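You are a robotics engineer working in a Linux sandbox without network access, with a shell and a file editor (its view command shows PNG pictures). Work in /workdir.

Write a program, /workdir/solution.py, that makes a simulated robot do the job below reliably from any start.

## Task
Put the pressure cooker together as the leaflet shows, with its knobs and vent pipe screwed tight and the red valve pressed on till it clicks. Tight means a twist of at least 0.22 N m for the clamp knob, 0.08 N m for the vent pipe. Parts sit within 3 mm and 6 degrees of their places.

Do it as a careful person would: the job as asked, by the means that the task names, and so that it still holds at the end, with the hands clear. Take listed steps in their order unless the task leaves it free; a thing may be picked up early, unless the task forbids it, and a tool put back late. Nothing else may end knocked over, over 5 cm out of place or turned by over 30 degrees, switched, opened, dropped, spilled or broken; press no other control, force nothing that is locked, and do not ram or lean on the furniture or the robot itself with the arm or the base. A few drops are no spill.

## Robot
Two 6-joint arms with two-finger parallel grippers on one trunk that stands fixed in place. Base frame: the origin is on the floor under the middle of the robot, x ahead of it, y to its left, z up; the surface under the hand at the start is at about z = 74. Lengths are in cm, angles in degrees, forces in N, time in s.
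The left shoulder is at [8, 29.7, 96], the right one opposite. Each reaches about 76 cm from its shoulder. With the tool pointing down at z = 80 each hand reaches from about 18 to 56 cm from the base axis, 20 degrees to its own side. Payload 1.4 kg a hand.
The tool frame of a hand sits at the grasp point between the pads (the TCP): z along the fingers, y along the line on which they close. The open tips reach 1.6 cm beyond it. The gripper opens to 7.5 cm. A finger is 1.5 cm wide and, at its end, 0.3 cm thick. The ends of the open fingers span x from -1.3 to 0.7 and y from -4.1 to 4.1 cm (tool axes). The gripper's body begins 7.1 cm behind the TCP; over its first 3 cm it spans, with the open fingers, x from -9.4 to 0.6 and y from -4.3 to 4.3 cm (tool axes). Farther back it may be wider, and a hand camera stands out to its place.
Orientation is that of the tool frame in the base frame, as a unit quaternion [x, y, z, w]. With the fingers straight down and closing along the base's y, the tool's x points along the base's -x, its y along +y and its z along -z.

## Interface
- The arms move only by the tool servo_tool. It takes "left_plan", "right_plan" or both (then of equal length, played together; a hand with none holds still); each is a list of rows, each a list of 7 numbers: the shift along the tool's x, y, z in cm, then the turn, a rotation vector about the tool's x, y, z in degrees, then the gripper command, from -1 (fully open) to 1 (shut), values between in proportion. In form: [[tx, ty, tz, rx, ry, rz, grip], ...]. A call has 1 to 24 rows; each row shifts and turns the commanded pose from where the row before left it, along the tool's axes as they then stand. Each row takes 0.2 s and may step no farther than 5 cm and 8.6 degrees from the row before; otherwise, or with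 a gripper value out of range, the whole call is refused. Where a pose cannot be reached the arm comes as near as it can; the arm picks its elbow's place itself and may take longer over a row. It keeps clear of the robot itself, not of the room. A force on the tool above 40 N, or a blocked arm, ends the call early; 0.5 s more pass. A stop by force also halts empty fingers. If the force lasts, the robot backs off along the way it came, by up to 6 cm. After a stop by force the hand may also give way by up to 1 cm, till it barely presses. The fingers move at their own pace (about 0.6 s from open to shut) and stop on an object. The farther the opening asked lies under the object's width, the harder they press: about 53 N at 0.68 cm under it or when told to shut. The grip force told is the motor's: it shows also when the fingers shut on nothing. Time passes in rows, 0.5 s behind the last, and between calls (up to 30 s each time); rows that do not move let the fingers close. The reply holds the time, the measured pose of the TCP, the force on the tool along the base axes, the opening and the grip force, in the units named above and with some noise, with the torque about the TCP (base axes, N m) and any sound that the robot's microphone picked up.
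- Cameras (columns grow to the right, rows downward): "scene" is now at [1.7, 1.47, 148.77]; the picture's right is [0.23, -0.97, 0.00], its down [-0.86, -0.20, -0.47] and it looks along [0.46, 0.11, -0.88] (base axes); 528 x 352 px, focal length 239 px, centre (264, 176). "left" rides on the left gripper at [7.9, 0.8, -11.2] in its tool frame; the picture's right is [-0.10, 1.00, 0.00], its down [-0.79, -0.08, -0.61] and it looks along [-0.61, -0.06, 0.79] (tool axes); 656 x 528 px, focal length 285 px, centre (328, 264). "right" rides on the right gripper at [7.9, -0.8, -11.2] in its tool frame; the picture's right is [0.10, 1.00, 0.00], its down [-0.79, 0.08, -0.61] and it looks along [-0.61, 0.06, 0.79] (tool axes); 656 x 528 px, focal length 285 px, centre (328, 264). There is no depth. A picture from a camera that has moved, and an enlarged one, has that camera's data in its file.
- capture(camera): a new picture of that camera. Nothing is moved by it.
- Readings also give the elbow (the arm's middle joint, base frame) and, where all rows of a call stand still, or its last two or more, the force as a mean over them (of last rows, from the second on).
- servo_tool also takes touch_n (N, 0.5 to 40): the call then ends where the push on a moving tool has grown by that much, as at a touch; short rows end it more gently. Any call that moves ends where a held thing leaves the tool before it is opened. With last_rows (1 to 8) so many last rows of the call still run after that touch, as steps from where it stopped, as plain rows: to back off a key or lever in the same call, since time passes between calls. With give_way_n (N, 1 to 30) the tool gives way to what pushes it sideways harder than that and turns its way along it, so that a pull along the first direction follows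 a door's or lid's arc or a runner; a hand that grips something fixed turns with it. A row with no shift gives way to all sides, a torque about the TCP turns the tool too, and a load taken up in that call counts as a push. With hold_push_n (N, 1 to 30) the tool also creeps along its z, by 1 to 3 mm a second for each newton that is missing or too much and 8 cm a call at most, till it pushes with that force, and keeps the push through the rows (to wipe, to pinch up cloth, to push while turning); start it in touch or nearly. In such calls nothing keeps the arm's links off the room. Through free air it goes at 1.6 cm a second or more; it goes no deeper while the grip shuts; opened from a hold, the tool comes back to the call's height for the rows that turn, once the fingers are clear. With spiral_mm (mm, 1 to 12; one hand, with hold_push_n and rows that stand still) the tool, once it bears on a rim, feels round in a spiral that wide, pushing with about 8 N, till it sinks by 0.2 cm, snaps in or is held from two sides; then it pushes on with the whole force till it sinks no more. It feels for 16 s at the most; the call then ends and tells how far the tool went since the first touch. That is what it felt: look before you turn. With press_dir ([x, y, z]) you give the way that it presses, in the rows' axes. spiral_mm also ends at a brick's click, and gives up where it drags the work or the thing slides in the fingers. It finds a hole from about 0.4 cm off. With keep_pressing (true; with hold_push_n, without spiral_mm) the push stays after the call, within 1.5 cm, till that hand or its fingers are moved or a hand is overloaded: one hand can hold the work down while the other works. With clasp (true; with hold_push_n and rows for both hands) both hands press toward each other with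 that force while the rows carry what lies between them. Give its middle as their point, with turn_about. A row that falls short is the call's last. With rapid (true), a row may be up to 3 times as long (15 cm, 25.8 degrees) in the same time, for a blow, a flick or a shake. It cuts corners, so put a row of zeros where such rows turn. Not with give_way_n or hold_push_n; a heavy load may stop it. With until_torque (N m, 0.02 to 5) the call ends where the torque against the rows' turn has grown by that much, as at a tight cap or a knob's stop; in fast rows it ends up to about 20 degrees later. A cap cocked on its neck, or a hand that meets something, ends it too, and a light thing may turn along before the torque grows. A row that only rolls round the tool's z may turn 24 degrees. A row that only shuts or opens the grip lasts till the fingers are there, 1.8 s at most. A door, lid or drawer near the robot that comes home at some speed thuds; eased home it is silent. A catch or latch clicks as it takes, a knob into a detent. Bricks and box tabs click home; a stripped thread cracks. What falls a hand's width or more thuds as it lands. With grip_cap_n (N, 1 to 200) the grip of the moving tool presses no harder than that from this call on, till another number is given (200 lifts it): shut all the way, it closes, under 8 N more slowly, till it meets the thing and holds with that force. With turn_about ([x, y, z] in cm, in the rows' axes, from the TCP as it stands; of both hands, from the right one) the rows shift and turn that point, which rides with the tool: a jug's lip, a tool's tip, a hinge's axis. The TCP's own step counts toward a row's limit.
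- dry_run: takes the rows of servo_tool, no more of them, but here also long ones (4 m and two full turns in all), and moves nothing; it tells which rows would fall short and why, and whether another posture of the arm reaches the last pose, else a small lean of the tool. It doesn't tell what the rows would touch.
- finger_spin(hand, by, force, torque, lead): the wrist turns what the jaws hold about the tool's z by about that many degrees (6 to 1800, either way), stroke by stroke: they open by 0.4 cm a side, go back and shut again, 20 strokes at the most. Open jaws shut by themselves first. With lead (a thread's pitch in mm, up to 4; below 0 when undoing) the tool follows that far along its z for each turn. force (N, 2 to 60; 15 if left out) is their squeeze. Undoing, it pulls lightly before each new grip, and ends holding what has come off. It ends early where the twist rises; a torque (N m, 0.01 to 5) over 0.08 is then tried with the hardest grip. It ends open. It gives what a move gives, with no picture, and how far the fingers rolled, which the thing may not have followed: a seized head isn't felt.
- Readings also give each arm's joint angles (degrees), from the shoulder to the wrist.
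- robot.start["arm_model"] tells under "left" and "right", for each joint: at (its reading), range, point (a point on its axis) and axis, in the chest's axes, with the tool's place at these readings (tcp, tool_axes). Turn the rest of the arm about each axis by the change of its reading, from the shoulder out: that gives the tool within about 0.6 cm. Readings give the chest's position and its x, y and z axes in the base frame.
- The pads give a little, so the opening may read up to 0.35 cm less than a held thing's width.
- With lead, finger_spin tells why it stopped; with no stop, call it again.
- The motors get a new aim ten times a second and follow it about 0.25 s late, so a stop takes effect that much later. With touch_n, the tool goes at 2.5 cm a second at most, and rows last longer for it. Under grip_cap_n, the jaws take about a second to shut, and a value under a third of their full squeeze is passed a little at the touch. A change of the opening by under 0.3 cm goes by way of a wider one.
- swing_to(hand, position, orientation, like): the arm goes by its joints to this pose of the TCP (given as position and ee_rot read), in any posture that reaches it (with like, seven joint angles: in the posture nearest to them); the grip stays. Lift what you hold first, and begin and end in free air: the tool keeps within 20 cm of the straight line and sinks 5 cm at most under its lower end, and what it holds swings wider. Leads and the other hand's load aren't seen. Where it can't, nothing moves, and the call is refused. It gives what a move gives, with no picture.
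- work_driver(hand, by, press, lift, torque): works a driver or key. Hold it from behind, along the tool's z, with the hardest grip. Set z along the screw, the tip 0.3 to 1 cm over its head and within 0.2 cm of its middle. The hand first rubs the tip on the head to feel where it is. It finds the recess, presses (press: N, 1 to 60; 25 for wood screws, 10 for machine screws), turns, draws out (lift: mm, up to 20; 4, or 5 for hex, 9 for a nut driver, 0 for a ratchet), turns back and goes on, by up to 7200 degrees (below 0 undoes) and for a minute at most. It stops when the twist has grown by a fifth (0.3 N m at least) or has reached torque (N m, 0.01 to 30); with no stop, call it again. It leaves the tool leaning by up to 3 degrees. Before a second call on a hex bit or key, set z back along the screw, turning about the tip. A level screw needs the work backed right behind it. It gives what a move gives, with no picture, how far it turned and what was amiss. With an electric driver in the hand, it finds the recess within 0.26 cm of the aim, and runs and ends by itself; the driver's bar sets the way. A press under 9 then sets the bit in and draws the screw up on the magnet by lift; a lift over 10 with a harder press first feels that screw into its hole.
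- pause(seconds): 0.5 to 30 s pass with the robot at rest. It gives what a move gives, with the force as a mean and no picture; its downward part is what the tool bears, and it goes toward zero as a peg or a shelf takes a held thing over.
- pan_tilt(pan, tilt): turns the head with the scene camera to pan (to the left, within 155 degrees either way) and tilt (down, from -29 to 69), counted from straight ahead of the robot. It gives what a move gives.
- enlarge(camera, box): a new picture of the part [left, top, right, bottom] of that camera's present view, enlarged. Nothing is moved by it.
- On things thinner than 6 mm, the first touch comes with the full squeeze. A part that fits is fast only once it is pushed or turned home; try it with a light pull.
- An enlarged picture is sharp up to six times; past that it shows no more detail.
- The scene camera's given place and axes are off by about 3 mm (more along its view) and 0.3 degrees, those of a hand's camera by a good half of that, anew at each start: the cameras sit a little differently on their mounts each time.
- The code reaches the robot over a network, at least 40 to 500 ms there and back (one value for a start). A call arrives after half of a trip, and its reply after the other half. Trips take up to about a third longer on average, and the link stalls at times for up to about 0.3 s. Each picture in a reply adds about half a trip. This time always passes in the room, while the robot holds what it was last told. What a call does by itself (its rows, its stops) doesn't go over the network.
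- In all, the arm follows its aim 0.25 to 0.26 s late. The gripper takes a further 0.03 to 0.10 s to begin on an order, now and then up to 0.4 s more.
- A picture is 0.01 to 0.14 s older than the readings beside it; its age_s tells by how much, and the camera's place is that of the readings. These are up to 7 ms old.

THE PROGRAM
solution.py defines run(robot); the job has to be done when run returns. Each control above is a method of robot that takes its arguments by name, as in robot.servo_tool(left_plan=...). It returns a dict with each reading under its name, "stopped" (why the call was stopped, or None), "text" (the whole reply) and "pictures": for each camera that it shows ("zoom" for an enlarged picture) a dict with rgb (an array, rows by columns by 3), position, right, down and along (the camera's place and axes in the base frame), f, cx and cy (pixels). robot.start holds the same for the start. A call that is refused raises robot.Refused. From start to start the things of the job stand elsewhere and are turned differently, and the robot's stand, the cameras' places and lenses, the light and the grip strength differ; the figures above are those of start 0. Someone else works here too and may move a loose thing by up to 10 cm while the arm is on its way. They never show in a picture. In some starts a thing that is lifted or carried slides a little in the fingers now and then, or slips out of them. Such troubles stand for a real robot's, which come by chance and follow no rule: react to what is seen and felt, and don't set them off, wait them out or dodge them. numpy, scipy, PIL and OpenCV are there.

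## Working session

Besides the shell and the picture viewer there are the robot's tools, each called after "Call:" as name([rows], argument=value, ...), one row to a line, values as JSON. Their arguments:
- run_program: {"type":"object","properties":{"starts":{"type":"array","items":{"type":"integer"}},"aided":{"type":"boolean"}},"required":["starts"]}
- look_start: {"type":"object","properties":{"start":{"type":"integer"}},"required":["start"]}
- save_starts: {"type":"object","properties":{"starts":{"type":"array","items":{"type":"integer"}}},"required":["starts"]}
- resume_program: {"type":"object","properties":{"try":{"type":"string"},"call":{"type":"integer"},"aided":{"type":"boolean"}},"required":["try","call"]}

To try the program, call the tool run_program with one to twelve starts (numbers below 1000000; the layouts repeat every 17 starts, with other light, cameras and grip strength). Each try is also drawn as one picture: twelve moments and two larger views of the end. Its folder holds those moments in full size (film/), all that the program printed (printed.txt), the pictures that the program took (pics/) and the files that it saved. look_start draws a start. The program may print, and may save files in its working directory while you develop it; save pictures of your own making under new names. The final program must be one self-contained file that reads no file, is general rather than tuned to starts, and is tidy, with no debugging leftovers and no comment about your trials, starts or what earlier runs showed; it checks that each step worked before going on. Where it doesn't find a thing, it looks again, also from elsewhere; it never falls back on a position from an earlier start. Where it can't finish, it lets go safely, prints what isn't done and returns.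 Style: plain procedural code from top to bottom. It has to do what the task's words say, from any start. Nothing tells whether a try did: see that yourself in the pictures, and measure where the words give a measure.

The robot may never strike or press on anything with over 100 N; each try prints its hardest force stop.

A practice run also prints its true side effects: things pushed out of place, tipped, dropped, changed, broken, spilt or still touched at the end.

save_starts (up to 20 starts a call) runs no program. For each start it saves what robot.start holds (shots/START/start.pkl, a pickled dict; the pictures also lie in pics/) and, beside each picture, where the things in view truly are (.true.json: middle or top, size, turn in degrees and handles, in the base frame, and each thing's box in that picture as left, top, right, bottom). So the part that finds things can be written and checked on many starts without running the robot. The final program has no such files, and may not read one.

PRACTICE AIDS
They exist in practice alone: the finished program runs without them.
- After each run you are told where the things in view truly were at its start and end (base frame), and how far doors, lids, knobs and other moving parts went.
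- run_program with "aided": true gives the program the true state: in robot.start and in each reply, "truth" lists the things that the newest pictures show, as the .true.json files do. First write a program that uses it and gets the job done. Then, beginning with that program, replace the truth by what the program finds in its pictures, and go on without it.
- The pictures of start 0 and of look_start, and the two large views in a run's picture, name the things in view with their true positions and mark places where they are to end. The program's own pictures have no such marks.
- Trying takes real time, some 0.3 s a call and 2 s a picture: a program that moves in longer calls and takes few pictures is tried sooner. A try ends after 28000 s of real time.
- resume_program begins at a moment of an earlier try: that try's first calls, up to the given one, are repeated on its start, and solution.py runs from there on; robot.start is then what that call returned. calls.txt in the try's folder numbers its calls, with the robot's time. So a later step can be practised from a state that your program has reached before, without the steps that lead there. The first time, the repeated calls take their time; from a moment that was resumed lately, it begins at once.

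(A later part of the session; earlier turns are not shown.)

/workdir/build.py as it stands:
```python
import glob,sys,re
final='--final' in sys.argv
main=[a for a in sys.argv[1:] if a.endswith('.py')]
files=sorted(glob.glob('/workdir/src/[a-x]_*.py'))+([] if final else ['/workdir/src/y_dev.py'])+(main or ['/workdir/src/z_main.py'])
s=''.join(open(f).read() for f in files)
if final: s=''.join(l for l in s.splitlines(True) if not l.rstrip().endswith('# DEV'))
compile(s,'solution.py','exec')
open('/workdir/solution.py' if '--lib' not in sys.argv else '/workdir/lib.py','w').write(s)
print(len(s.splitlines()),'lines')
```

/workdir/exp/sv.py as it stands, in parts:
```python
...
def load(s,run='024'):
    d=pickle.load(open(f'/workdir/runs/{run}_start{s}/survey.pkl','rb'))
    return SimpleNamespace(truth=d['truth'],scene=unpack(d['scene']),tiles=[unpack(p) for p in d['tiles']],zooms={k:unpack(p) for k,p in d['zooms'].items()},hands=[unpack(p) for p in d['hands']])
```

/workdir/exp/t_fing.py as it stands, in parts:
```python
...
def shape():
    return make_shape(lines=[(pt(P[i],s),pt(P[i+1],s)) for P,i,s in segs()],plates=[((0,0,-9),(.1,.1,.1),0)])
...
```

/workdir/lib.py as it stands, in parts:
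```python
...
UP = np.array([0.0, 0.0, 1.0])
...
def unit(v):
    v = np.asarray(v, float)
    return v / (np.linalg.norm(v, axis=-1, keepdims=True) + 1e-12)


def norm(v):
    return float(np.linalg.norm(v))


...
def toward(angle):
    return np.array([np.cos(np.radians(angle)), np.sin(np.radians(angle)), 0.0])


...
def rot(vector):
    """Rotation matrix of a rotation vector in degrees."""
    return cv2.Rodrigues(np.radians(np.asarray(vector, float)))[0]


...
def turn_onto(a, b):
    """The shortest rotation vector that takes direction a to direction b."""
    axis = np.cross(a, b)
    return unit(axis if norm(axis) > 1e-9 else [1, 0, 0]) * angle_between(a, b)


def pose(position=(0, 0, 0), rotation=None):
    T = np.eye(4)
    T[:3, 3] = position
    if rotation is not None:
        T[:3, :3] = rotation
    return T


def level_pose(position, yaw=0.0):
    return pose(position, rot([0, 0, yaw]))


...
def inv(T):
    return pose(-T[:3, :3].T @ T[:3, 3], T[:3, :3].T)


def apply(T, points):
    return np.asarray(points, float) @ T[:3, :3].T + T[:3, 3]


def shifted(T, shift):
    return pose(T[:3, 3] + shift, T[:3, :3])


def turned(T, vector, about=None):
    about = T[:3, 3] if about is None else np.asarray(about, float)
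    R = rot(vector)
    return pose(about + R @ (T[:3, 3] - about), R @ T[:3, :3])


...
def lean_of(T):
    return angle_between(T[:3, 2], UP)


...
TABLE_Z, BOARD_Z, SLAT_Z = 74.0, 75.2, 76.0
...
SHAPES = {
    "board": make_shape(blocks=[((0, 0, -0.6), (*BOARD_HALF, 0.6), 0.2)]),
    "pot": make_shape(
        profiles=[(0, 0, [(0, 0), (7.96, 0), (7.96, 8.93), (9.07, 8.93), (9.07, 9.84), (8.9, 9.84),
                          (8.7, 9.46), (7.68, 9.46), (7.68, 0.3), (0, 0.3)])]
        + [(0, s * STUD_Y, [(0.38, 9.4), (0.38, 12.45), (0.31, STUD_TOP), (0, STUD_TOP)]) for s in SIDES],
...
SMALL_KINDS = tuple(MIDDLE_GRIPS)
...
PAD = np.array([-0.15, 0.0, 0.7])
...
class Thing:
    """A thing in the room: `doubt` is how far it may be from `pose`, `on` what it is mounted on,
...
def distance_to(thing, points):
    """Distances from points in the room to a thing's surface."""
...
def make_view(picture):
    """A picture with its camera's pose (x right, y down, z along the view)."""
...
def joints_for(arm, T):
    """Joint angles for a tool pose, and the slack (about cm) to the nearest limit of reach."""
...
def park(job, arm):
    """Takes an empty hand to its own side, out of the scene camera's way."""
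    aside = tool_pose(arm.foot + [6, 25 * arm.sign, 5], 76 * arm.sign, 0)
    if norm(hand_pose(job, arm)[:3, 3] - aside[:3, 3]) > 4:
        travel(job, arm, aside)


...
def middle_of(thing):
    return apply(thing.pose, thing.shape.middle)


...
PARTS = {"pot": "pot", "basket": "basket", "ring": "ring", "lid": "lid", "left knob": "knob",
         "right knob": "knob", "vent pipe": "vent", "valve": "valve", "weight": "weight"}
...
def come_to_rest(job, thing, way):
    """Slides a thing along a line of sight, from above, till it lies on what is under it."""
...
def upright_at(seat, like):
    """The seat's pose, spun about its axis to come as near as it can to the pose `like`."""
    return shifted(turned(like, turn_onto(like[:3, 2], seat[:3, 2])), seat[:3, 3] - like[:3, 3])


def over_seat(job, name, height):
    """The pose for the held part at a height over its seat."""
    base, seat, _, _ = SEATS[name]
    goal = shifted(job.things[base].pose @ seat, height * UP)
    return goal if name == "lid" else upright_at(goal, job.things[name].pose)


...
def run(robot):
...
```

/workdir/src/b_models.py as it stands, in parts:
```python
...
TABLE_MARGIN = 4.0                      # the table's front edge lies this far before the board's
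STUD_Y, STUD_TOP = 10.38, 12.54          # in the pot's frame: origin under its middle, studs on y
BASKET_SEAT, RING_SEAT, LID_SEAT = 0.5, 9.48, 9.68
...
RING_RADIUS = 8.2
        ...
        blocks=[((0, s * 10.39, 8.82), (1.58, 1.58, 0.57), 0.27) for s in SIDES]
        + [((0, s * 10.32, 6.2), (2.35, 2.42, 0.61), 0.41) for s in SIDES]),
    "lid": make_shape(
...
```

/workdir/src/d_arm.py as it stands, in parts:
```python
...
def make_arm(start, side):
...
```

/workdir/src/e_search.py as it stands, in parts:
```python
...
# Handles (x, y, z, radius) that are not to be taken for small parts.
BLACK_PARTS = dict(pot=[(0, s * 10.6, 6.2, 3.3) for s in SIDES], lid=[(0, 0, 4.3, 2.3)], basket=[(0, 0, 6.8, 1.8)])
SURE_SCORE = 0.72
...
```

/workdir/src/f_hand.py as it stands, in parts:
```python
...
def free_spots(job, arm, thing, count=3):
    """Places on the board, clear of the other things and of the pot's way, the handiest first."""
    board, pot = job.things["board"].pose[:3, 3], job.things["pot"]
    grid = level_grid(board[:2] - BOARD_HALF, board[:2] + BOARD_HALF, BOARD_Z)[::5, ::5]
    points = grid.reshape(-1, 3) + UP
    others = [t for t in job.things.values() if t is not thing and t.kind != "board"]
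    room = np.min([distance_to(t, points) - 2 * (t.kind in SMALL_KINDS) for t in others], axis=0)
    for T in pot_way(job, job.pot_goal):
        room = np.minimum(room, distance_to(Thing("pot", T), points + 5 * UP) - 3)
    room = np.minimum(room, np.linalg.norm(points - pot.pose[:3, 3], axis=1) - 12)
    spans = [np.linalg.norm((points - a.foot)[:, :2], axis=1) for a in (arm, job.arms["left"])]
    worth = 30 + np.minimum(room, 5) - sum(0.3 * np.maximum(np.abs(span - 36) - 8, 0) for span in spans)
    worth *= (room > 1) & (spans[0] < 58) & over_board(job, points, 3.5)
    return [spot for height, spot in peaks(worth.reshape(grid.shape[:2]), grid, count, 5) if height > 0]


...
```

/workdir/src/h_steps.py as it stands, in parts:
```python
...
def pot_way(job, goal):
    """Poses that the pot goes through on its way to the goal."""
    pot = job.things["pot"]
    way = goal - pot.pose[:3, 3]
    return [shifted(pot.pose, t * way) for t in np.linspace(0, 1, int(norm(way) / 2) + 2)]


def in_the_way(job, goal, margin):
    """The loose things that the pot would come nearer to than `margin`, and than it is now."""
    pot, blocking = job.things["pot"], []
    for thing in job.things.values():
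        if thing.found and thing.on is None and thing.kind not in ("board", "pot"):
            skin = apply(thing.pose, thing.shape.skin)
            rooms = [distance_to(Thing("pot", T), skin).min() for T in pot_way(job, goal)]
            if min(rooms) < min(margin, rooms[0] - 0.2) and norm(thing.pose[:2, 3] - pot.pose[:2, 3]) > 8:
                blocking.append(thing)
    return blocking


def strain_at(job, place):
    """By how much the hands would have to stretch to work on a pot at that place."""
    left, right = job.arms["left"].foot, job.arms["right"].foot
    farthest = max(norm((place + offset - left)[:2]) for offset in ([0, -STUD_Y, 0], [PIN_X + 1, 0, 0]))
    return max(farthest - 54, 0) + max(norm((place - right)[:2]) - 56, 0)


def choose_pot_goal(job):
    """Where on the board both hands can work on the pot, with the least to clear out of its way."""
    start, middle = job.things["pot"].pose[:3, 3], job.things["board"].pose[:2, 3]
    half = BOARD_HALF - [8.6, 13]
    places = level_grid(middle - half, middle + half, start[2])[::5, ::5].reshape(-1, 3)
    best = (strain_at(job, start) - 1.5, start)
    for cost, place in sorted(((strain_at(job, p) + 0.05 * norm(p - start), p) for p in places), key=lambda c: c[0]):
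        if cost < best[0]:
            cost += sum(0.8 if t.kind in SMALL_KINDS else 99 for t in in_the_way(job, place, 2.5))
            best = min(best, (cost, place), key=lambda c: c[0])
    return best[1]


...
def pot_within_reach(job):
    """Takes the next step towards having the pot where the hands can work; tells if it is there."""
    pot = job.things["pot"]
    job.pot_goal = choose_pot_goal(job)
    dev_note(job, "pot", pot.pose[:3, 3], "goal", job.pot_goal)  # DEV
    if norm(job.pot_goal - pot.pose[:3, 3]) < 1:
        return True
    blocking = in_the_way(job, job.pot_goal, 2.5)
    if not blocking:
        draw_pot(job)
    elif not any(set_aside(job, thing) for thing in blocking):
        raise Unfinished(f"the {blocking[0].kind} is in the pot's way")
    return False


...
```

```bash
cd /workdir; cat > exp/t_plan.py <<'E'
"""Kinematic mock: runs the planning logic of the whole job on a layout with perfect sensing."""
import sys,json,pickle,time; sys.path.insert(0,'/workdir')
import lib; from lib import *
class Refused(Exception): pass
class Mock:
    Refused=Refused
    def __init__(s,start): s.start=start; s.now=dict(start); s.job=None; s.calls=0
    def servo_tool(s,**k):
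        s.calls+=1
        side='left' if 'left_plan' in k else 'right'; arm=s.job.arms[side]; T=arm.aim; stop=None
        for r in k[side+'_plan']:
            assert norm(r[:3])<=5 and norm(r[3:6])<=8.6,r
            T=T@pose(r[:3],rot(r[3:6]))
            sl=joints_for(arm,T)[1]
            if sl<-0.05: print('   !! out of reach',side,T[:3,3],round(sl,2),joints_for(arm,T)[0])
        g=(1-r[6])/2*7.5
        if r[6]>.99:
            p=apply(T,PAD); near=min((t for t in s.job.things.values() if t.kind not in('board','pot')),key=lambda t: abs(distance_to(t,p[None])[0]-t.width/2*(t.kind!='ring'))+0.02*norm(t.pose[:3,3]-p))
            g=arm.held.width if arm.held else near.width if distance_to(near,p[None])[0]<2 else 0
        if 'until_torque' in k:
            t=min((t for t in s.job.things.values() if t.on and t.kind in('knob','vent')),key=lambda t:norm(t.pose[:3,3]-T[:3,3]))
            if t.wound>(6 if t.kind=='knob' else 3)*360-100: stop='torque'; t.pose=lib.over_seat(s.job,[n for n,x in s.job.things.items() if x is t][0],0)
        s.now={**s.now,side+'_position':T[:3,3],side+'_ee_rot':Rotation.from_matrix(T[:3,:3]).as_quat(),side+'_finger_gap':g,'text':'heard: snap','stopped':stop,'time_s':s.now['time_s']+0.5+.2*len(k[side+'_plan']),side+'_wrist_torque':[0,0,.5]}
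        return s.now
def things_of(n):
    L=json.load(open(f'/workdir/shots/{n}/pics/000_scene.true.json')); L=L if isinstance(L,list) else L['things']
    for c in('left','right'):
        M=json.load(open(f'/workdir/shots/{n}/pics/000_{c}.true.json')); M=M if isinstance(M,list) else M['things']
        L+=[o for o in M if not any(o['centre']==p['centre'] for p in L)]
    th={}; rs=np.random.RandomState(n+int(os.environ.get('SEED',0)))
    for o in L:
        kind={'pipe':'vent'}.get(o['name'].split()[-1],o['name'].split()[-1])
        if kind not in SHAPES: continue
        name={'vent':'vent pipe','knob':'right knob' if 'left knob' in th else 'left knob'}.get(kind,kind)
        t=Thing(kind,level_pose([*o['centre'][:2],BOARD_Z if kind=='board' else o['foot_top_z'][0]],(o['yaw']+90)*(kind in('pot','lid')))); t.found=True
        if o['tilt']>3:
            R=rot(o['tilt']*toward(rs.uniform(0,360))); t.pose=pose(np.array(o['centre'])-R@t.shape.middle,R)
        th[name]=t
    if 'board' not in th: th['board']=Thing('board',shifted(th['pot'].pose,[-2,-2,0]))
    return {k:th[k] for k in ['board',*PARTS] if k in th}
quiet=('travel','line_up','lowered','creep','stroke','press','hold','picked','mounted','DONE','pot','===')
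def note(job,*w):
    if w[0]=='travel' and w[-1]>0.5: print('   !! travel',*w[1:])
    elif not str(w[0]).startswith(quiet) or 'V' in os.environ: print('  ',*w)
lib.dev_note=note; lib.dev_call=lambda *a:None; lib.dev_report=lambda *a:None; lib.dev_screw=lambda *a:None; lib.dev_checkpoint=lambda *a:None; lib.dev_final=lambda *a:None
lib.look=lambda job,arm,*a,**k: True
def survey(job,needed):
    for arm in job.arms.values(): lib.park(job,arm)
lib.survey=survey
lib.camera_mount=lambda p,tool: inv(tool)@make_view(p).pose
old=lib.set_down
def set_down(job,arm,T,level=BOARD_Z):
    t=arm.held; old(job,arm,T,level)
    if lean_of(t.pose)<35: t.pose=upright_at(pose([*t.pose[:2,3],BOARD_Z]),t.pose)
    elif t.kind in SMALL_KINDS:
        t.pose=turned(t.pose,unit(turn_onto(UP,t.pose[:3,2]))*(90-lean_of(t.pose)),middle_of(t)); come_to_rest(job,t,-UP)
lib.set_down=set_down
oldd=lib.draw_pot
def draw_pot(job):
    p=job.things['pot'].pose[:3,3].copy(); oldd(job); print('   drawn',p,'->',job.things['pot'].pose[:3,3])
lib.draw_pot=draw_pot
for n in map(int,sys.argv[1:]):
    print('LAYOUT',n); t0=time.time()
    m=Mock(pickle.load(open(f'/workdir/shots/{n}/start.pkl','rb')))
    def gb(job): m.job=job; job.things=things_of(n)
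    lib.get_bearings=gb
    lib.run(m); print('   calls',m.calls,'cpu',round(time.time()-t0),'robot s',round(m.now['time_s']))
E
python3 build.py --lib && timeout 500 python3 exp/t_plan.py 2
```

```text
2059 lines
LAYOUT 2
   drawn [55.   1.6 75.2] -> [45.6  3.6 75.2]
   plan basket right 0.94 0.93 lean 25.0 yaw 15 to 38 best there 0.93
   plan ring right 0.95 0.31 lean 15.0 yaw -30 to 15 best there 0.34
   plan lid left 0.91 0.9 lean 25.0 yaw -15 to -15 best there 0.96
   plan left knob left 1.0 0.58 lean 15.0 yaw 22 to -90 best there 0.58
   plan right knob left 0.91 0.52 lean 30.0 yaw -15 to -75 best there 0.52
   come_over knob left 0.0 71.25 -108.75
   come_over knob right 5.0 120.0 -60.0
Trying again: the fingers missed the knob.
   come_over knob right 5.0 120.0 -60.0
Trying again: the fingers missed the knob.
   come_over knob right 5.0 120.0 -60.0
Trying again: the fingers missed the knob.
   come_over knob right 5.0 120.0 -60.0
Trying again: the fingers missed the knob.
   come_over knob right 5.0 120.0 -60.0
Trying again: the fingers missed the knob.
   come_over knob right 5.0 120.0 -60.0
Trying again: the fingers missed the knob.
   come_over knob right 5.0 120.0 -60.0
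Trying again: the fingers missed the knob.
   come_over knob right 5.0 120.0 -60.0
Trying again: the fingers missed the knob.
   come_over knob right 5.0 120.0 -60.0
Trying again: the fingers missed the knob.
   come_over knob right 5.0 120.0 -60.0
Trying again: the fingers missed the knob.
   come_over knob right 5.0 120.0 -60.0
Trying again: the fingers missed the knob.
   come_over knob right 5.0 120.0 -60.0
Trying again: the fingers missed the knob.
   come_over knob right 5.0 120.0 -60.0
Trying again: the fingers missed the knob.
   come_over knob right 5.0 120.0 -60.0
Trying again: the fingers missed the knob.
Stopped: the fingers missed the knob. Not done: knobs tightened, vent pipe put on, vent pipe tightened, valve pressed on, weight put on.
   calls 356 cpu 47 robot s 708
```

```bash
cd /workdir; python3 - <<'E'
s=open('exp/t_plan.py').read()
s=s.replace("key=lambda t: abs(distance_to(t,p[None])[0]-t.width/2*(t.kind!='ring'))+0.02*norm(t.pose[:3,3]-p))","key=lambda t: abs(norm(apply(t.pose,t.grip_height*UP)-p)-RING_RADIUS*(t.kind=='ring')))")
open('exp/t_plan.py','w').write(s)
E
(timeout 560 python3 exp/t_plan.py 2 0 1 3 > /tmp/p1.txt 2>&1 &  timeout 560 python3 exp/t_plan.py 7 8 10 > /tmp/p2.txt 2>&1; wait); cat /tmp/p1.txt /tmp/p2.txt | cut -c1-200 | uniq
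```

```text
LAYOUT 2
   drawn [55.   1.6 75.2] -> [45.6  3.6 75.2]
   plan basket right 0.94 0.93 lean 25.0 yaw 15 to 38 best there 0.93
   plan ring right 0.95 0.31 lean 15.0 yaw -30 to 15 best there 0.34
   plan lid left 0.91 0.9 lean 25.0 yaw -15 to -15 best there 0.96
   plan left knob left 1.0 0.58 lean 15.0 yaw 22 to -90 best there 0.58
   plan right knob left 0.91 0.52 lean 30.0 yaw -15 to -75 best there 0.52
   come_over knob left 0.0 71.25 -108.75
   come_over knob right 5.0 120.0 -60.0
   come_over knob left 0.0 71.25 -108.75
   come_over knob right 5.0 120.0 -60.0
   plan vent pipe left 0.74 0.13 lean 45.0 yaw -30 to -82 best there 0.16
   plan vent pipe right 0.34 0.13 lean 45.0 yaw -8 to 82 best there 0.14
   come_over vent left 30.0 30.0 -97.5
   come_over vent left 20.0 22.5 -45.0
   plan valve left 0.0 0.14 lean 5.0 yaw -180 to 0 best there 0.14
   plan valve right 0.0 0.0 lean 5.0 yaw -180 to -180 best there 0.09
   set_aside valve left 0.6 from tilt 0 to [40.  24.6 75.2] tilt 0 yaw 38 tool [-15.69 -37.89 -43.12] [ -2.62 -39.94  -7.19]
   plan valve left 0.94 0.14 lean 5.0 yaw -8 to 0 best there 0.14
   plan valve right 0.0 0.0 lean 5.0 yaw -142 to -180 best there 0.09
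   plan weight left 0.93 0.81 lean 25.0 yaw 8 to -30 best there 0.81
The cooker is assembled.
   calls 386 cpu 65 robot s 746
LAYOUT 0
   drawn [51.5  5.1 75.2] -> [47.1  6.1 75.2]
   plan basket right 0.91 0.85 lean 30.0 yaw 22 to 45 best there 0.87
   plan ring right 1.0 0.29 lean 15.0 yaw 0 to -15 best there 0.33
   plan lid left 0.82 0.76 lean 35.0 yaw -21 to 30 best there 0.97
   plan left knob left 1.0 0.57 lean 15.0 yaw 8 to -90 best there 0.57
   plan right knob left 0.91 0.51 lean 30.0 yaw -8 to -75 best there 0.51
   come_over knob left 0.0 71.25 -108.75
   come_over knob right 10.0 112.5 -45.0
   come_over knob left 0.0 71.25 -108.75
   come_over knob right 10.0 120.0 -52.5
   plan vent pipe left 0.07 0.14 lean 20.0 yaw 15 to -22 best there 0.16
   plan vent pipe right 0.0 0.0 lean 0.0 yaw -180 to -180 best there 0.12
   set_aside vent left 0.96 from tilt 0 to [36.5 20.1 75.2] tilt 0 yaw 22 tool [ 0.65 -9.99  7.48] [ 2.62 -9.77 29.92]
   plan vent pipe left 0.93 0.16 lean 25.0 yaw -15 to -22 best there 0.16
   plan vent pipe right 0.82 0.12 lean 45.0 yaw 60 to 82 best there 0.12
   come_over vent left 30.0 37.5 -90.0
   come_over vent left 20.0 22.5 -45.0
   plan valve left 0.93 0.14 lean 5.0 yaw 15 to 0 best there 0.14
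   plan weight left 0.0 0.0 lean 0.0 yaw 108 to -165 best there 0.81
   set_aside weight left 0.87 from tilt 90 to [36.25 20.1  75.22] tilt 10 yaw 180 tool [-32.72  23.96 103.77] [  0. -45.   0.]
   plan weight left 0.93 0.81 lean 25.0 yaw -15 to -30 best there 0.81
The cooker is assembled.
   calls 409 cpu 52 robot s 768
LAYOUT 1
   set_aside vent left 0.98 from tilt 0 to [41.  24.4 75.2] tilt 0 yaw 38 tool [ -3.93  -9.48 -44.88] [-0.65 -9.99 -7.48]
   drawn [ 55.  -12.6  75.2] -> [44.6  3.4 75.2]
   plan basket right 0.94 0.93 lean 25.0 yaw -8 to 38 best there 0.93
   plan ring right 0.9 0.32 lean 15.0 yaw -68 to 22 best there 0.35
   plan lid left 0.92 0.92 lean 25.0 yaw -22 to -22 best there 0.99
   plan left knob left 0.75 0.58 lean 15.0 yaw 23 to -90 best there 0.58
   plan right knob left 0.27 0.53 lean 30.0 yaw 34 to -82 best there 0.53
   come_over knob left 0.0 67.5 -112.5
   come_over knob right 5.0 120.0 -60.0
   come_over knob left 0.0 67.5 -112.5
   come_over knob right 5.0 120.0 -60.0
   plan vent pipe left 0.97 0.17 lean 20.0 yaw -8 to -22 best there 0.17
   plan vent pipe right 0.56 0.13 lean 45.0 yaw 45 to 82 best there 0.14
   come_over vent left 25.0 30.0 -97.5
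   come_over vent left 20.0 30.0 -45.0
   plan valve left 0.94 0.14 lean 5.0 yaw -8 to 0 best there 0.14
   plan valve right 0.0 0.02 lean 5.0 yaw -180 to 158 best there 0.09
   plan weight left 0.83 0.73 lean 40.0 yaw -22 to -30 best there 0.81
The cooker is assembled.
   calls 388 cpu 54 robot s 752
LAYOUT 3
   drawn [58.6  5.1 75.2] -> [48.2  7.1 75.2]
   plan basket right 0.88 0.87 lean 35.0 yaw 15 to 45 best there 0.87
   plan ring right 0.89 0.26 lean 25.0 yaw -22 to 22 best there 0.3
   plan lid left 0.87 0.88 lean 30.0 yaw -15 to -15 best there 0.97
   plan left knob left 1.0 0.57 lean 15.0 yaw 0 to -90 best there 0.57
   plan right knob left 0.9 0.5 lean 30.0 yaw 22 to -75 best there 0.5
   come_over knob left 0.0 71.25 -108.75
   come_over knob right 20.0 105.0 -37.5
   come_over knob left 0.0 71.25 -108.75
   come_over knob right 20.0 105.0 -45.0
   plan vent pipe left 0.94 0.16 lean 25.0 yaw 22 to -22 best there 0.16
   come_over vent left 30.0 37.5 -82.5
   come_over vent left 20.0 15.0 -45.0
   plan valve left 0.0 0.15 lean 5.0 yaw -180 to 0 best there 0.15
   plan valve right 0.0 0.0 lean 5.0 yaw -180 to -180 best there 0.05
   set_aside valve left 0.62 from tilt 0 to [43.6 28.1 75.2] tilt 0 yaw 30 tool [-10.47 -39.07 -28.76] [  0. -40.   0.]
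   plan valve left 0.93 0.15 lean 5.0 yaw 0 to 0 best there 0.15
   plan valve right 0.0 0.0 lean 5.0 yaw -150 to -180 best there 0.05
   plan weight left 0.91 0.78 lean 30.0 yaw -15 to -23 best there 0.78
The cooker is assembled.
   calls 406 cpu 50 robot s 760
LAYOUT 7
   set_aside vent left 0.98 from tilt 0 to [47.1 26.5 75.2] tilt 0 yaw 15 tool [ -1.96  -9.87 -22.44] [-0.65 -9.99 -7.48]
   drawn [62.1 -5.5 75.2] -> [51.7  3.5 75.2]
   plan basket right 0.87 0.88 lean 35.0 yaw 0 to 38 best there 0.88
   plan ring right 0.84 0.25 lean 35.0 yaw -30 to 38 best there 0.26
   plan lid left 0.83 0.82 lean 40.0 yaw -15 to -15 best there 0.91
   plan left knob left 0.87 0.48 lean 35.0 yaw -22 to -82 best there 0.52
   !! travel [51.63 14.4  91.83] via 104 lack 0.99
   plan right knob left 0.69 0.42 lean 40.0 yaw -77 to -60 best there 0.42
   come_over knob left 10.0 60.0 -97.5
   come_over knob right 30.0 97.5 -45.0
   come_over knob left 10.0 60.0 -97.5
   come_over knob right 25.0 97.5 -37.5
   plan vent pipe left 0.87 0.11 lean 35.0 yaw -8 to -15 best there 0.11
   plan vent pipe right 0.0 0.0 lean 0.0 yaw -165 to -180 best there 0.04
   come_over vent left 40.0 22.5 -75.0
   come_over vent left 35.0 15.0 -22.5
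   plan valve left 1.0 0.08 lean 15.0 yaw 8 to -30 best there 0.08
   plan weight left 0.79 0.73 lean 40.0 yaw -22 to -30 best there 0.73
The cooker is assembled.
   calls 429 cpu 46 robot s 790
LAYOUT 8
   drawn [55.   1.6 75.2] -> [47.6  6.6 75.2]
   plan basket right 0.88 0.87 lean 35.0 yaw 15 to 45 best there 0.87
   plan ring right 0.95 0.29 lean 15.0 yaw -30 to -15 best there 0.32
   plan lid left 0.72 0.67 lean 45.0 yaw -43 to 45 best there 0.97
   plan left knob left 0.99 0.57 lean 15.0 yaw 15 to -90 best there 0.57
   plan right knob left 0.74 0.51 lean 30.0 yaw -90 to -75 best there 0.51
   come_over knob left 0.0 71.25 -108.75
   come_over knob right 15.0 105.0 -45.0
   come_over knob left 0.0 71.25 -108.75
   come_over knob right 15.0 112.5 -45.0
   plan vent pipe left 0.93 0.16 lean 25.0 yaw -8 to -22 best there 0.16
   plan vent pipe right 0.0 0.0 lean 0.0 yaw -180 to -180 best there 0.08
   come_over vent left 30.0 37.5 -90.0
   come_over vent left 20.0 22.5 -45.0
   plan valve left 0.93 0.15 lean 5.0 yaw 8 to 0 best there 0.15
   plan weight left 0.91 0.78 lean 30.0 yaw -15 to -30 best there 0.81
The cooker is assembled.
   calls 379 cpu 46 robot s 727
LAYOUT 10
   drawn [55.   1.6 75.2] -> [47.6  6.6 75.2]
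   plan basket right 0.88 0.87 lean 35.0 yaw 15 to 45 best there 0.87
   plan ring right 0.95 0.29 lean 15.0 yaw -30 to -15 best there 0.32
   plan lid left 0.91 0.91 lean 25.0 yaw -15 to -15 best there 0.97
   plan left knob left 0.76 0.49 lean 30.0 yaw -83 to -82 best there 0.57
   plan right knob left 0.91 0.51 lean 30.0 yaw -15 to -75 best there 0.51
   come_over knob left 0.0 71.25 -108.75
   come_over knob right 15.0 105.0 -45.0
   come_over knob left 0.0 71.25 -108.75
   come_over knob right 15.0 112.5 -45.0
   plan vent pipe left 0.94 0.16 lean 25.0 yaw -15 to -22 best there 0.16
   plan vent pipe right 0.24 0.08 lean 45.0 yaw 15 to 82 best there 0.08
   come_over vent left 30.0 37.5 -90.0
   come_over vent left 20.0 22.5 -45.0
   plan valve left 0.77 0.15 lean 5.0 yaw 30 to 0 best there 0.15
   plan valve right 0.93 0.06 lean 25.0 yaw 38 to 15 best there 0.06
   plan weight left 0.0 0.0 lean 0.0 yaw -172 to 172 best there 0.81
   plan weight right 0.0 0.0 lean 0.0 yaw -172 to 172 best there 0.73
   set_aside weight left 0.59 from tilt 89 to [40.31 26.13 75.34] tilt 25 yaw 60 tool [  1.61 -23.96   7.56] [-20.91  36.22  57.45]
   plan weight left 0.94 0.81 lean 25.0 yaw -8 to -30 best there 0.81
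The cooker is assembled.
   calls 394 cpu 49 robot s 747
```

```bash
cd /workdir; (timeout 570 python3 exp/t_plan.py 4 5 6 9 11 > /tmp/p1.txt 2>&1 &  timeout 570 python3 exp/t_plan.py 12 13 14 15 16 > /tmp/p2.txt 2>&1; wait); cat /tmp/p1.txt /tmp/p2.txt | cut -c1-170 | grep -v "come_over knob left\|right 0.0 0.0\|plan basket right 0.[89]\|plan ring right 0.[89]\|plan lid left 0.[89]\|knob left 0.[6-9]\|knob left 1\|weight left 0.[6-9]" | uniq
```

```text
LAYOUT 4
   drawn [51.5  5.1 75.2] -> [47.1  6.1 75.2]
   plan ring right 1.0 0.29 lean 15.0 yaw 0 to -15 best there 0.33
   come_over knob right 10.0 112.5 -45.0
   come_over knob right 10.0 120.0 -52.5
   plan vent pipe left 0.13 0.14 lean 20.0 yaw 22 to -22 best there 0.16
   set_aside vent left 0.98 from tilt 0 to [36.5 27.1 75.2] tilt 0 yaw -7 tool [  0. -10.   0.] [-0.65 -9.99 -7.48]
   plan vent pipe left 0.94 0.16 lean 25.0 yaw -8 to -22 best there 0.16
   plan vent pipe right 0.82 0.12 lean 45.0 yaw 60 to 82 best there 0.12
   come_over vent left 30.0 37.5 -90.0
   come_over vent left 20.0 22.5 -45.0
   plan valve left 0.94 0.14 lean 5.0 yaw -52 to 0 best there 0.14
   plan valve right 0.94 0.06 lean 25.0 yaw 52 to 8 best there 0.06
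   plan weight left 0.22 0.2 lean 20.0 yaw -22 to -30 best there 0.81
The cooker is assembled.
   calls 393 cpu 54 robot s 748
LAYOUT 5
   drawn [55.   1.6 75.2] -> [47.6  6.6 75.2]
   come_over knob right 15.0 105.0 -45.0
   come_over knob right 15.0 112.5 -45.0
   plan vent pipe left 0.93 0.16 lean 25.0 yaw 15 to -22 best there 0.16
   come_over vent left 30.0 37.5 -90.0
   come_over vent left 20.0 22.5 -45.0
   plan valve left 0.94 0.15 lean 5.0 yaw 8 to 0 best there 0.15
   plan weight left 0.0 0.0 lean 0.0 yaw -180 to 142 best there 0.81
Stopped: neither hand can take up the weight. Not done: weight put on.
   calls 365 cpu 34 robot s 701
LAYOUT 6
   plan basket left 0.94 0.93 lean 25.0 yaw -52 to -30 best there 0.99
   plan right knob left 0.0 0.0 lean 0.0 yaw -129 to -180 best there 0.52
   plan right knob right 0.94 0.53 lean 25.0 yaw 45 to 82 best there 0.53
   come_over knob right 25.0 105.0 -37.5
   come_over knob right 20.0 105.0 -30.0
   plan vent pipe left 0.19 0.0 lean 0.0 yaw -22 to -180 best there 0.16
   set_aside vent left 0.64 from tilt 0 to [33.  -4.4 75.2] tilt 0 yaw -30 tool [  0.    0.  -22.5] [  0.    0.  -52.5]
   plan vent pipe left 0.97 0.16 lean 20.0 yaw -53 to -22 best there 0.16
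   plan vent pipe right 0.82 0.02 lean 45.0 yaw 45 to 82 best there 0.02
   come_over vent left 25.0 37.5 -82.5
   come_over vent left 20.0 30.0 -45.0
   plan valve left 0.94 0.15 lean 5.0 yaw 8 to 0 best there 0.15
   plan weight left 0.53 0.0 lean 0.0 yaw -22 to -180 best there 0.81
   plan weight right 0.69 0.0 lean 0.0 yaw 172 to -180 best there 0.71
   set_aside weight right 0.87 from tilt 0 to [33.  -4.4 75.2] tilt 0 yaw -83 tool [  0.    0.  172.5] [ 0.  0. 90.]
The cooker is assembled.
   calls 431 cpu 67 robot s 798
LAYOUT 9
   drawn [55.   1.6 75.2] -> [47.6  6.6 75.2]
   come_over knob right 15.0 105.0 -45.0
   come_over knob right 15.0 112.5 -45.0
   plan vent pipe left 0.82 0.16 lean 25.0 yaw 82 to -22 best there 0.16
   come_over vent left 30.0 37.5 -90.0
   come_over vent left 20.0 22.5 -45.0
   plan valve left 0.93 0.15 lean 5.0 yaw -45 to 0 best there 0.15
   plan valve right 0.94 0.06 lean 25.0 yaw 45 to 15 best there 0.06
   !! travel [51.52  6.88 95.14] via 104 lack 0.86
The cooker is assembled.
   calls 380 cpu 50 robot s 726
LAYOUT 11
   plan basket left 0.94 0.93 lean 25.0 yaw -52 to -30 best there 0.99
   plan left knob left 0.0 0.55 lean 0.0 yaw -25 to -90 best there 0.57
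   set_aside knob left -1.1 from tilt 180 to [32.   -3.1  77.15] tilt 100 yaw -155 tool [-35.67  21.69 113.14] [-20.59 -41.74 -49.7 ]
   plan left knob left 0.0 0.55 lean 0.0 yaw -52 to -90 best there 0.57
   plan left knob right 0.05 0.1 lean 45.0 yaw -52 to 52 best there 0.1
   come_over knob right 25.0 105.0 -37.5
   come_over knob right 20.0 105.0 -30.0
   plan vent pipe left 0.22 0.0 lean 0.0 yaw -15 to -180 best there 0.16
   plan vent pipe right 0.51 0.0 lean 0.0 yaw 172 to -180 best there 0.02
   set_aside vent right 0.79 from tilt 0 to [33.  -4.4 75.2] tilt 0 yaw -90 tool [  0.    0.  172.5] [ 0.   0.  82.5]
   plan vent pipe left 0.97 0.16 lean 20.0 yaw -53 to -22 best there 0.16
   plan vent pipe right 0.82 0.02 lean 45.0 yaw 45 to 82 best there 0.02
   come_over vent left 25.0 37.5 -82.5
   come_over vent left 20.0 30.0 -45.0
   plan valve left 0.0 0.15 lean 5.0 yaw -180 to 0 best there 0.15
   set_aside valve left 0.65 from tilt 0 to [33.  -4.4 75.2] tilt 0 yaw -60 tool [0.  0.  7.5] [  0.    0.  -52.5]
   plan valve left 0.94 0.15 lean 5.0 yaw -53 to 0 best there 0.15
   plan valve right 0.94 0.04 lean 25.0 yaw 45 to 45 best there 0.04
The cooker is assembled.
   calls 433 cpu 70 robot s 808
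LAYOUT 12
   set_aside valve left 0.96 from tilt 0 to [42.1 46.4 75.2] tilt 0 yaw 0 tool [ 1.96 -9.87 22.44] [ 1.96 -9.87 22.44]
   drawn [56.1  8.4 75.2] -> [45.7  9.4 75.2]
   come_over knob right 15.0 112.5 -37.5
   come_over knob right 15.0 112.5 -45.0
   plan vent pipe left 0.0 0.07 lean 0.0 yaw 176 to 90 best there 0.19
   set_aside vent left 0.83 from tilt 90 to [40.98 37.52 75.21] tilt 10 yaw 135 tool [ -1.25 -39.99  -3.44] [-46.68  19.34 128.25]
   plan vent pipe left 0.99 0.19 lean 15.0 yaw 15 to -22 best there 0.19
   come_over vent left 20.0 45.0 -97.5
   come_over vent left 10.0 45.0 -52.5
   plan valve left 0.94 0.15 lean 5.0 yaw 23 to 0 best there 0.15
   plan weight left 0.0 0.0 lean 0.0 yaw -35 to -83 best there 0.84
The cooker is assembled.
   calls 419 cpu 68 robot s 783
LAYOUT 13
   drawn [58.6  5.1 75.2] -> [48.2  7.1 75.2]
   come_over knob right 20.0 105.0 -37.5
   come_over knob right 20.0 105.0 -45.0
   plan vent pipe left 0.94 0.16 lean 25.0 yaw 22 to -22 best there 0.16
   come_over vent left 30.0 37.5 -82.5
   come_over vent left 20.0 15.0 -45.0
   plan valve left 0.0 0.15 lean 5.0 yaw -180 to 0 best there 0.15
   set_aside valve left 0.55 from tilt 0 to [43.6 37.1 75.2] tilt 0 yaw 22 tool [ -5.24 -39.77 -14.38] [  2.62 -39.94   7.19]
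   plan valve left 0.93 0.15 lean 5.0 yaw 8 to 0 best there 0.15
The cooker is assembled.
   calls 406 cpu 48 robot s 759
LAYOUT 14
   drawn [62.1  1.6 75.2] -> [51.7  3.6 75.2]
   !! travel [51.48 -6.26 91.78] via 104 lack 0.8
   come_over knob right 30.0 97.5 -45.0
   come_over knob right 25.0 97.5 -37.5
   plan vent pipe left 0.78 0.11 lean 35.0 yaw 68 to -15 best there 0.11
   come_over vent left 40.0 22.5 -75.0
   come_over vent left 35.0 15.0 -22.5
   plan valve left 0.0 0.0 lean 5.0 yaw -180 to -180 best there 0.08
   set_aside valve left 0.59 from tilt 0 to [47.1 31.6 75.2] tilt 0 yaw 23 tool [ -8.83 -44.41 -21.33] [  0. -45.   0.]
   plan valve left 1.0 0.08 lean 15.0 yaw 0 to -30 best there 0.08
The cooker is assembled.
   calls 427 cpu 56 robot s 782
LAYOUT 15
   drawn [51.5  5.1 75.2] -> [47.1  6.1 75.2]
   plan ring right 1.0 0.29 lean 15.0 yaw 0 to -15 best there 0.33
   come_over knob right 10.0 112.5 -45.0
   come_over knob right 10.0 120.0 -52.5
   plan vent pipe left 0.86 0.16 lean 25.0 yaw 68 to -22 best there 0.16
   come_over vent left 30.0 37.5 -90.0
   come_over vent left 20.0 22.5 -45.0
   plan valve left 0.92 0.14 lean 5.0 yaw -45 to 0 best there 0.14
   plan valve right 0.94 0.06 lean 25.0 yaw 45 to 8 best there 0.06
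The cooker is assembled.
   calls 381 cpu 46 robot s 734
LAYOUT 16
   drawn [62.1  1.6 75.2] -> [51.7  4.6 75.2]
   come_over knob right 30.0 97.5 -37.5
   come_over knob right 25.0 90.0 -37.5
   plan vent pipe left 0.85 0.11 lean 35.0 yaw -8 to -15 best there 0.11
   plan vent pipe right 0.76 0.02 lean 40.0 yaw 8 to 15 best there 0.02
   come_over vent left 45.0 30.0 -82.5
   come_over vent left 30.0 0.0 -30.0
   plan valve left 0.99 0.09 lean 15.0 yaw -15 to -15 best there 0.09
The cooker is assembled.
   calls 401 cpu 39 robot s 744
```

```bash
cd /workdir; cat > exp/t_pos.py <<'E'
import sys; sys.argv,args=sys.argv[:1],sys.argv[1:]
exec(open('/workdir/exp/t_plan.py').read())
for n in map(int,args):
    print(n,' '.join(f"{k.split()[-1] if 'knob' in k else k.split()[0]}:{middle_of(t)[0]:.0f},{middle_of(t)[1]:.0f}"+(f",z{middle_of(t)[2]:.1f}" if t.kind in SMALL_KINDS else '')+(f"/{lean_of(t.pose):.0f}" if lean_of(t.pose)>3 else '') for k,t in things_of(n).items()))
E
python3 exp/t_pos.py $(seq 0 16)
```

```text
0 board:50,3 pot:52,5 basket:40,-17 ring:57,-29 lid:64,38 knob:40,34,z76.5 knob:34,27,z76.5 vent:31,35,z76.0 valve:44,38,z76.1 weight:44,50,z75.4/90
1 board:53,-15 pot:55,-13 basket:44,-35 ring:60,-47 lid:60,16 knob:35,18,z75.5/12 knob:48,31,z75.4/11 vent:37,2,z77.2 valve:34,27,z74.9 weight:34,10,z75.4
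2 board:53,-0 pot:55,2 basket:44,-20 ring:60,-32 lid:60,30 knob:40,43,z76.5 knob:36,21,z76.5 vent:39,16,z77.2 valve:38,12,z76.1 weight:38,36,z76.6
3 board:57,3 pot:59,5 basket:48,-17 ring:64,-29 lid:63,34 knob:40,31,z76.5 knob:40,46,z76.5 vent:52,50,z76.0 valve:38,14,z74.9 weight:38,21,z75.4
4 board:50,3 pot:52,5 basket:40,-17 ring:57,-29 lid:56,34 knob:36,43,z76.5 knob:33,38,z76.5 vent:31,30,z76.0 valve:30,1,z74.9 weight:31,21,z75.4
5 board:53,-0 pot:55,2 basket:44,-20 ring:60,-32 lid:60,30 knob:38,42,z76.5 knob:35,28,z75.5/12 vent:34,36,z76.0 valve:38,34,z76.1 weight:45,18,z76.6
6 board:46,7 pot:48,9 basket:37,-13 ring:54,-25 lid:52,37 knob:31,46,z76.5 knob:28,35,z75.6/51 vent:27,26,z76.0 valve:33,32,z76.1 weight:28,15,z75.4
7 board:60,-8 pot:62,-6 basket:48,-28 ring:68,-40 lid:67,23 knob:47,17,z76.5 knob:53,38,z75.5/12 vent:50,10,z77.2 valve:44,35,z76.1 weight:41,-18,z75.4
8 board:53,-0 pot:55,2 basket:44,-20 ring:60,-32 lid:63,39 knob:38,41,z76.5 knob:50,25,z76.5 vent:35,25,z76.0 valve:43,33,z76.1 weight:41,21,z76.6
9 board:53,-0 pot:55,2 basket:44,-20 ring:60,-32 lid:60,30 knob:35,27,z75.5/12 knob:42,31,z76.5 vent:40,45,z76.0 valve:34,-4,z74.9 weight:38,13,z76.6
10 board:53,-0 pot:55,2 basket:44,-20 ring:60,-32 lid:60,30 knob:47,45,z75.6/50 knob:41,22,z76.5 vent:34,23,z76.0 valve:34,-11,z74.9 weight:33,33,z75.4/89
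11 board:46,7 pot:48,9 basket:37,-13 ring:54,-25 lid:52,37 knob:34,58,z75.3/180 knob:40,54,z75.3 vent:28,14,z76.0 valve:28,45,z74.9 weight:29,26,z76.6
12 board:54,6 pot:56,8 basket:45,-14 ring:61,-26 lid:59,48 knob:46,34,z76.5 knob:48,40,z76.5 vent:34,42,z75.1/90 valve:42,18,z76.1 weight:34,32,z75.4/90
13 board:57,3 pot:59,5 basket:48,-17 ring:64,-29 lid:68,35 knob:41,18,z76.5 knob:44,43,z76.5 vent:49,46,z77.2 valve:38,15,z74.9 weight:41,29,z76.6
14 board:60,-0 pot:62,2 basket:47,-23 ring:68,-32 lid:67,30 knob:43,38,z76.5 knob:49,19,z76.5 vent:52,46,z76.0 valve:45,14,z76.1 weight:43,23,z76.6
15 board:50,3 pot:52,5 basket:40,-17 ring:57,-29 lid:56,34 knob:34,49,z75.4/10 knob:31,29,z75.5/12 vent:44,49,z76.0 valve:30,-4,z74.9 weight:35,19,z76.6
16 board:60,-0 pot:62,2 basket:47,-20 ring:68,-32 lid:67,30 knob:46,38,z76.5 knob:50,31,z76.5 vent:42,16,z76.0 valve:41,24,z74.9 weight:44,21,z76.6
```

```bash
cd /workdir; python3 - <<'E'
import re
p='src/h_steps.py'; s=open(p).read()
old=s[s.index('def in_the_way'):s.index('def strain_at')]
new='''def in_the_way(job, goal):
    """The loose things that the pot would come too near to; small ones need room for the hand."""
    pot, blocking = job.things["pot"], []
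    for thing in job.things.values():
        if thing.found and thing.on is None and thing.kind not in ("board", "pot"):
            skin, margin = apply(thing.pose, thing.shape.skin), 2.5
            if thing.kind in SMALL_KINDS:
                skin[:, 2], margin = BOARD_Z + HANDLE_Z, 4
            rooms = [distance_to(Thing("pot", T), skin).min() for T in pot_way(job, goal)]
            if min(rooms) < min(margin, rooms[0] - 0.2) and norm(thing.pose[:2, 3] - pot.pose[:2, 3]) > 8:
                blocking.append(thing)
    return blocking


'''
s=s.replace(old,new).replace('in_the_way(job, place, 2.5)','in_the_way(job, place)').replace('in_the_way(job, job.pot_goal, 2.5)','in_the_way(job, job.pot_goal)')
open(p,'w').write(s)
p='src/b_models.py'; s=open(p).read()
s=s.replace("STUD_Y, STUD_TOP = 10.38, 12.54          # in the pot's frame: origin under its middle, studs on y","STUD_Y, STUD_TOP, HANDLE_Z = 10.38, 12.54, 6.2   # in the pot's frame: origin under its middle, studs on y")
s=s.replace("((0, s * 10.32, 6.2), (2.35","((0, s * 10.32, HANDLE_Z), (2.35")
open(p,'w').write(s)
p='src/e_search.py'; s=open(p).read()
s=s.replace("(0, s * 10.6, 6.2, 3.3)","(0, s * 10.6, HANDLE_Z, 3.3)")
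open(p,'w').write(s)
p='src/f_hand.py'; s=open(p).read()
s=s.replace("distance_to(Thing(\"pot\", T), points + 5 * UP) - 3)","distance_to(Thing(\"pot\", T), points + (HANDLE_Z - 1) * UP) - 5)")
open(p,'w').write(s)
E
cat > exp/t_goal.py <<'E'
import sys; sys.argv,args=sys.argv[:1],sys.argv[1:]
exec(open('/workdir/exp/t_plan.py').read())
for n in map(int,args):
    st=pickle.load(open(f'/workdir/shots/{n}/start.pkl','rb'))
    job=SimpleNamespace(now=st,things=things_of(n),arms={s:make_arm(st,s) for s in('left','right')})
    t0=time.time(); g=choose_pot_goal(job)
    print(n,job.things['pot'].pose[:2,3],'->',g[:2],'strain',round(strain_at(job,g),1),[t.kind for t in in_the_way(job,g)],round(time.time()-t0,1))
E
python3 build.py --lib; python3 exp/t_goal.py $(seq 0 16)
```

```text
2061 lines
0 [51.5  5.1] -> [47.1  6.1] strain 0 [] 0.1
1 [ 55.  -12.6] -> [44.6  2.4] strain 0.2 ['vent'] 0.8
2 [55.   1.6] -> [47.6  3.6] strain 1.5 [] 0.7
3 [58.6  5.1] -> [48.2  6.1] strain 0.4 [] 0.1
4 [51.5  5.1] -> [47.1  6.1] strain 0 [] 0.0
5 [55.   1.6] -> [47.6  6.6] strain 0 ['weight'] 0.9
6 [48.   8.6] -> [48.   8.6] strain 1.0 [] 0.0
7 [62.1 -5.5] -> [51.7  3.5] strain 5.4 ['knob', 'vent'] 0.4
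8 [55.   1.6] -> [44.6  2.6] strain 0.0 [] 0.3
9 [55.   1.6] -> [47.6  6.6] strain 0 ['weight'] 0.7
10 [55.   1.6] -> [45.6  3.6] strain 0.0 [] 0.2
11 [48.   8.6] -> [48.   8.6] strain 1.0 [] 0.1
12 [56.1  8.4] -> [45.7  9.4] strain 0 ['valve'] 0.5
13 [58.6  5.1] -> [48.2  6.1] strain 0.4 ['knob'] 0.2
14 [62.1  1.6] -> [51.7  4.6] strain 5.4 ['knob', 'valve'] 0.4
15 [51.5  5.1] -> [47.1  6.1] strain 0 [] 0.0
16 [62.1  1.6] -> [51.7  4.6] strain 5.3 [] 0.1
```

```bash
cd /workdir; python3 build.py
```

```text
2061 lines
```

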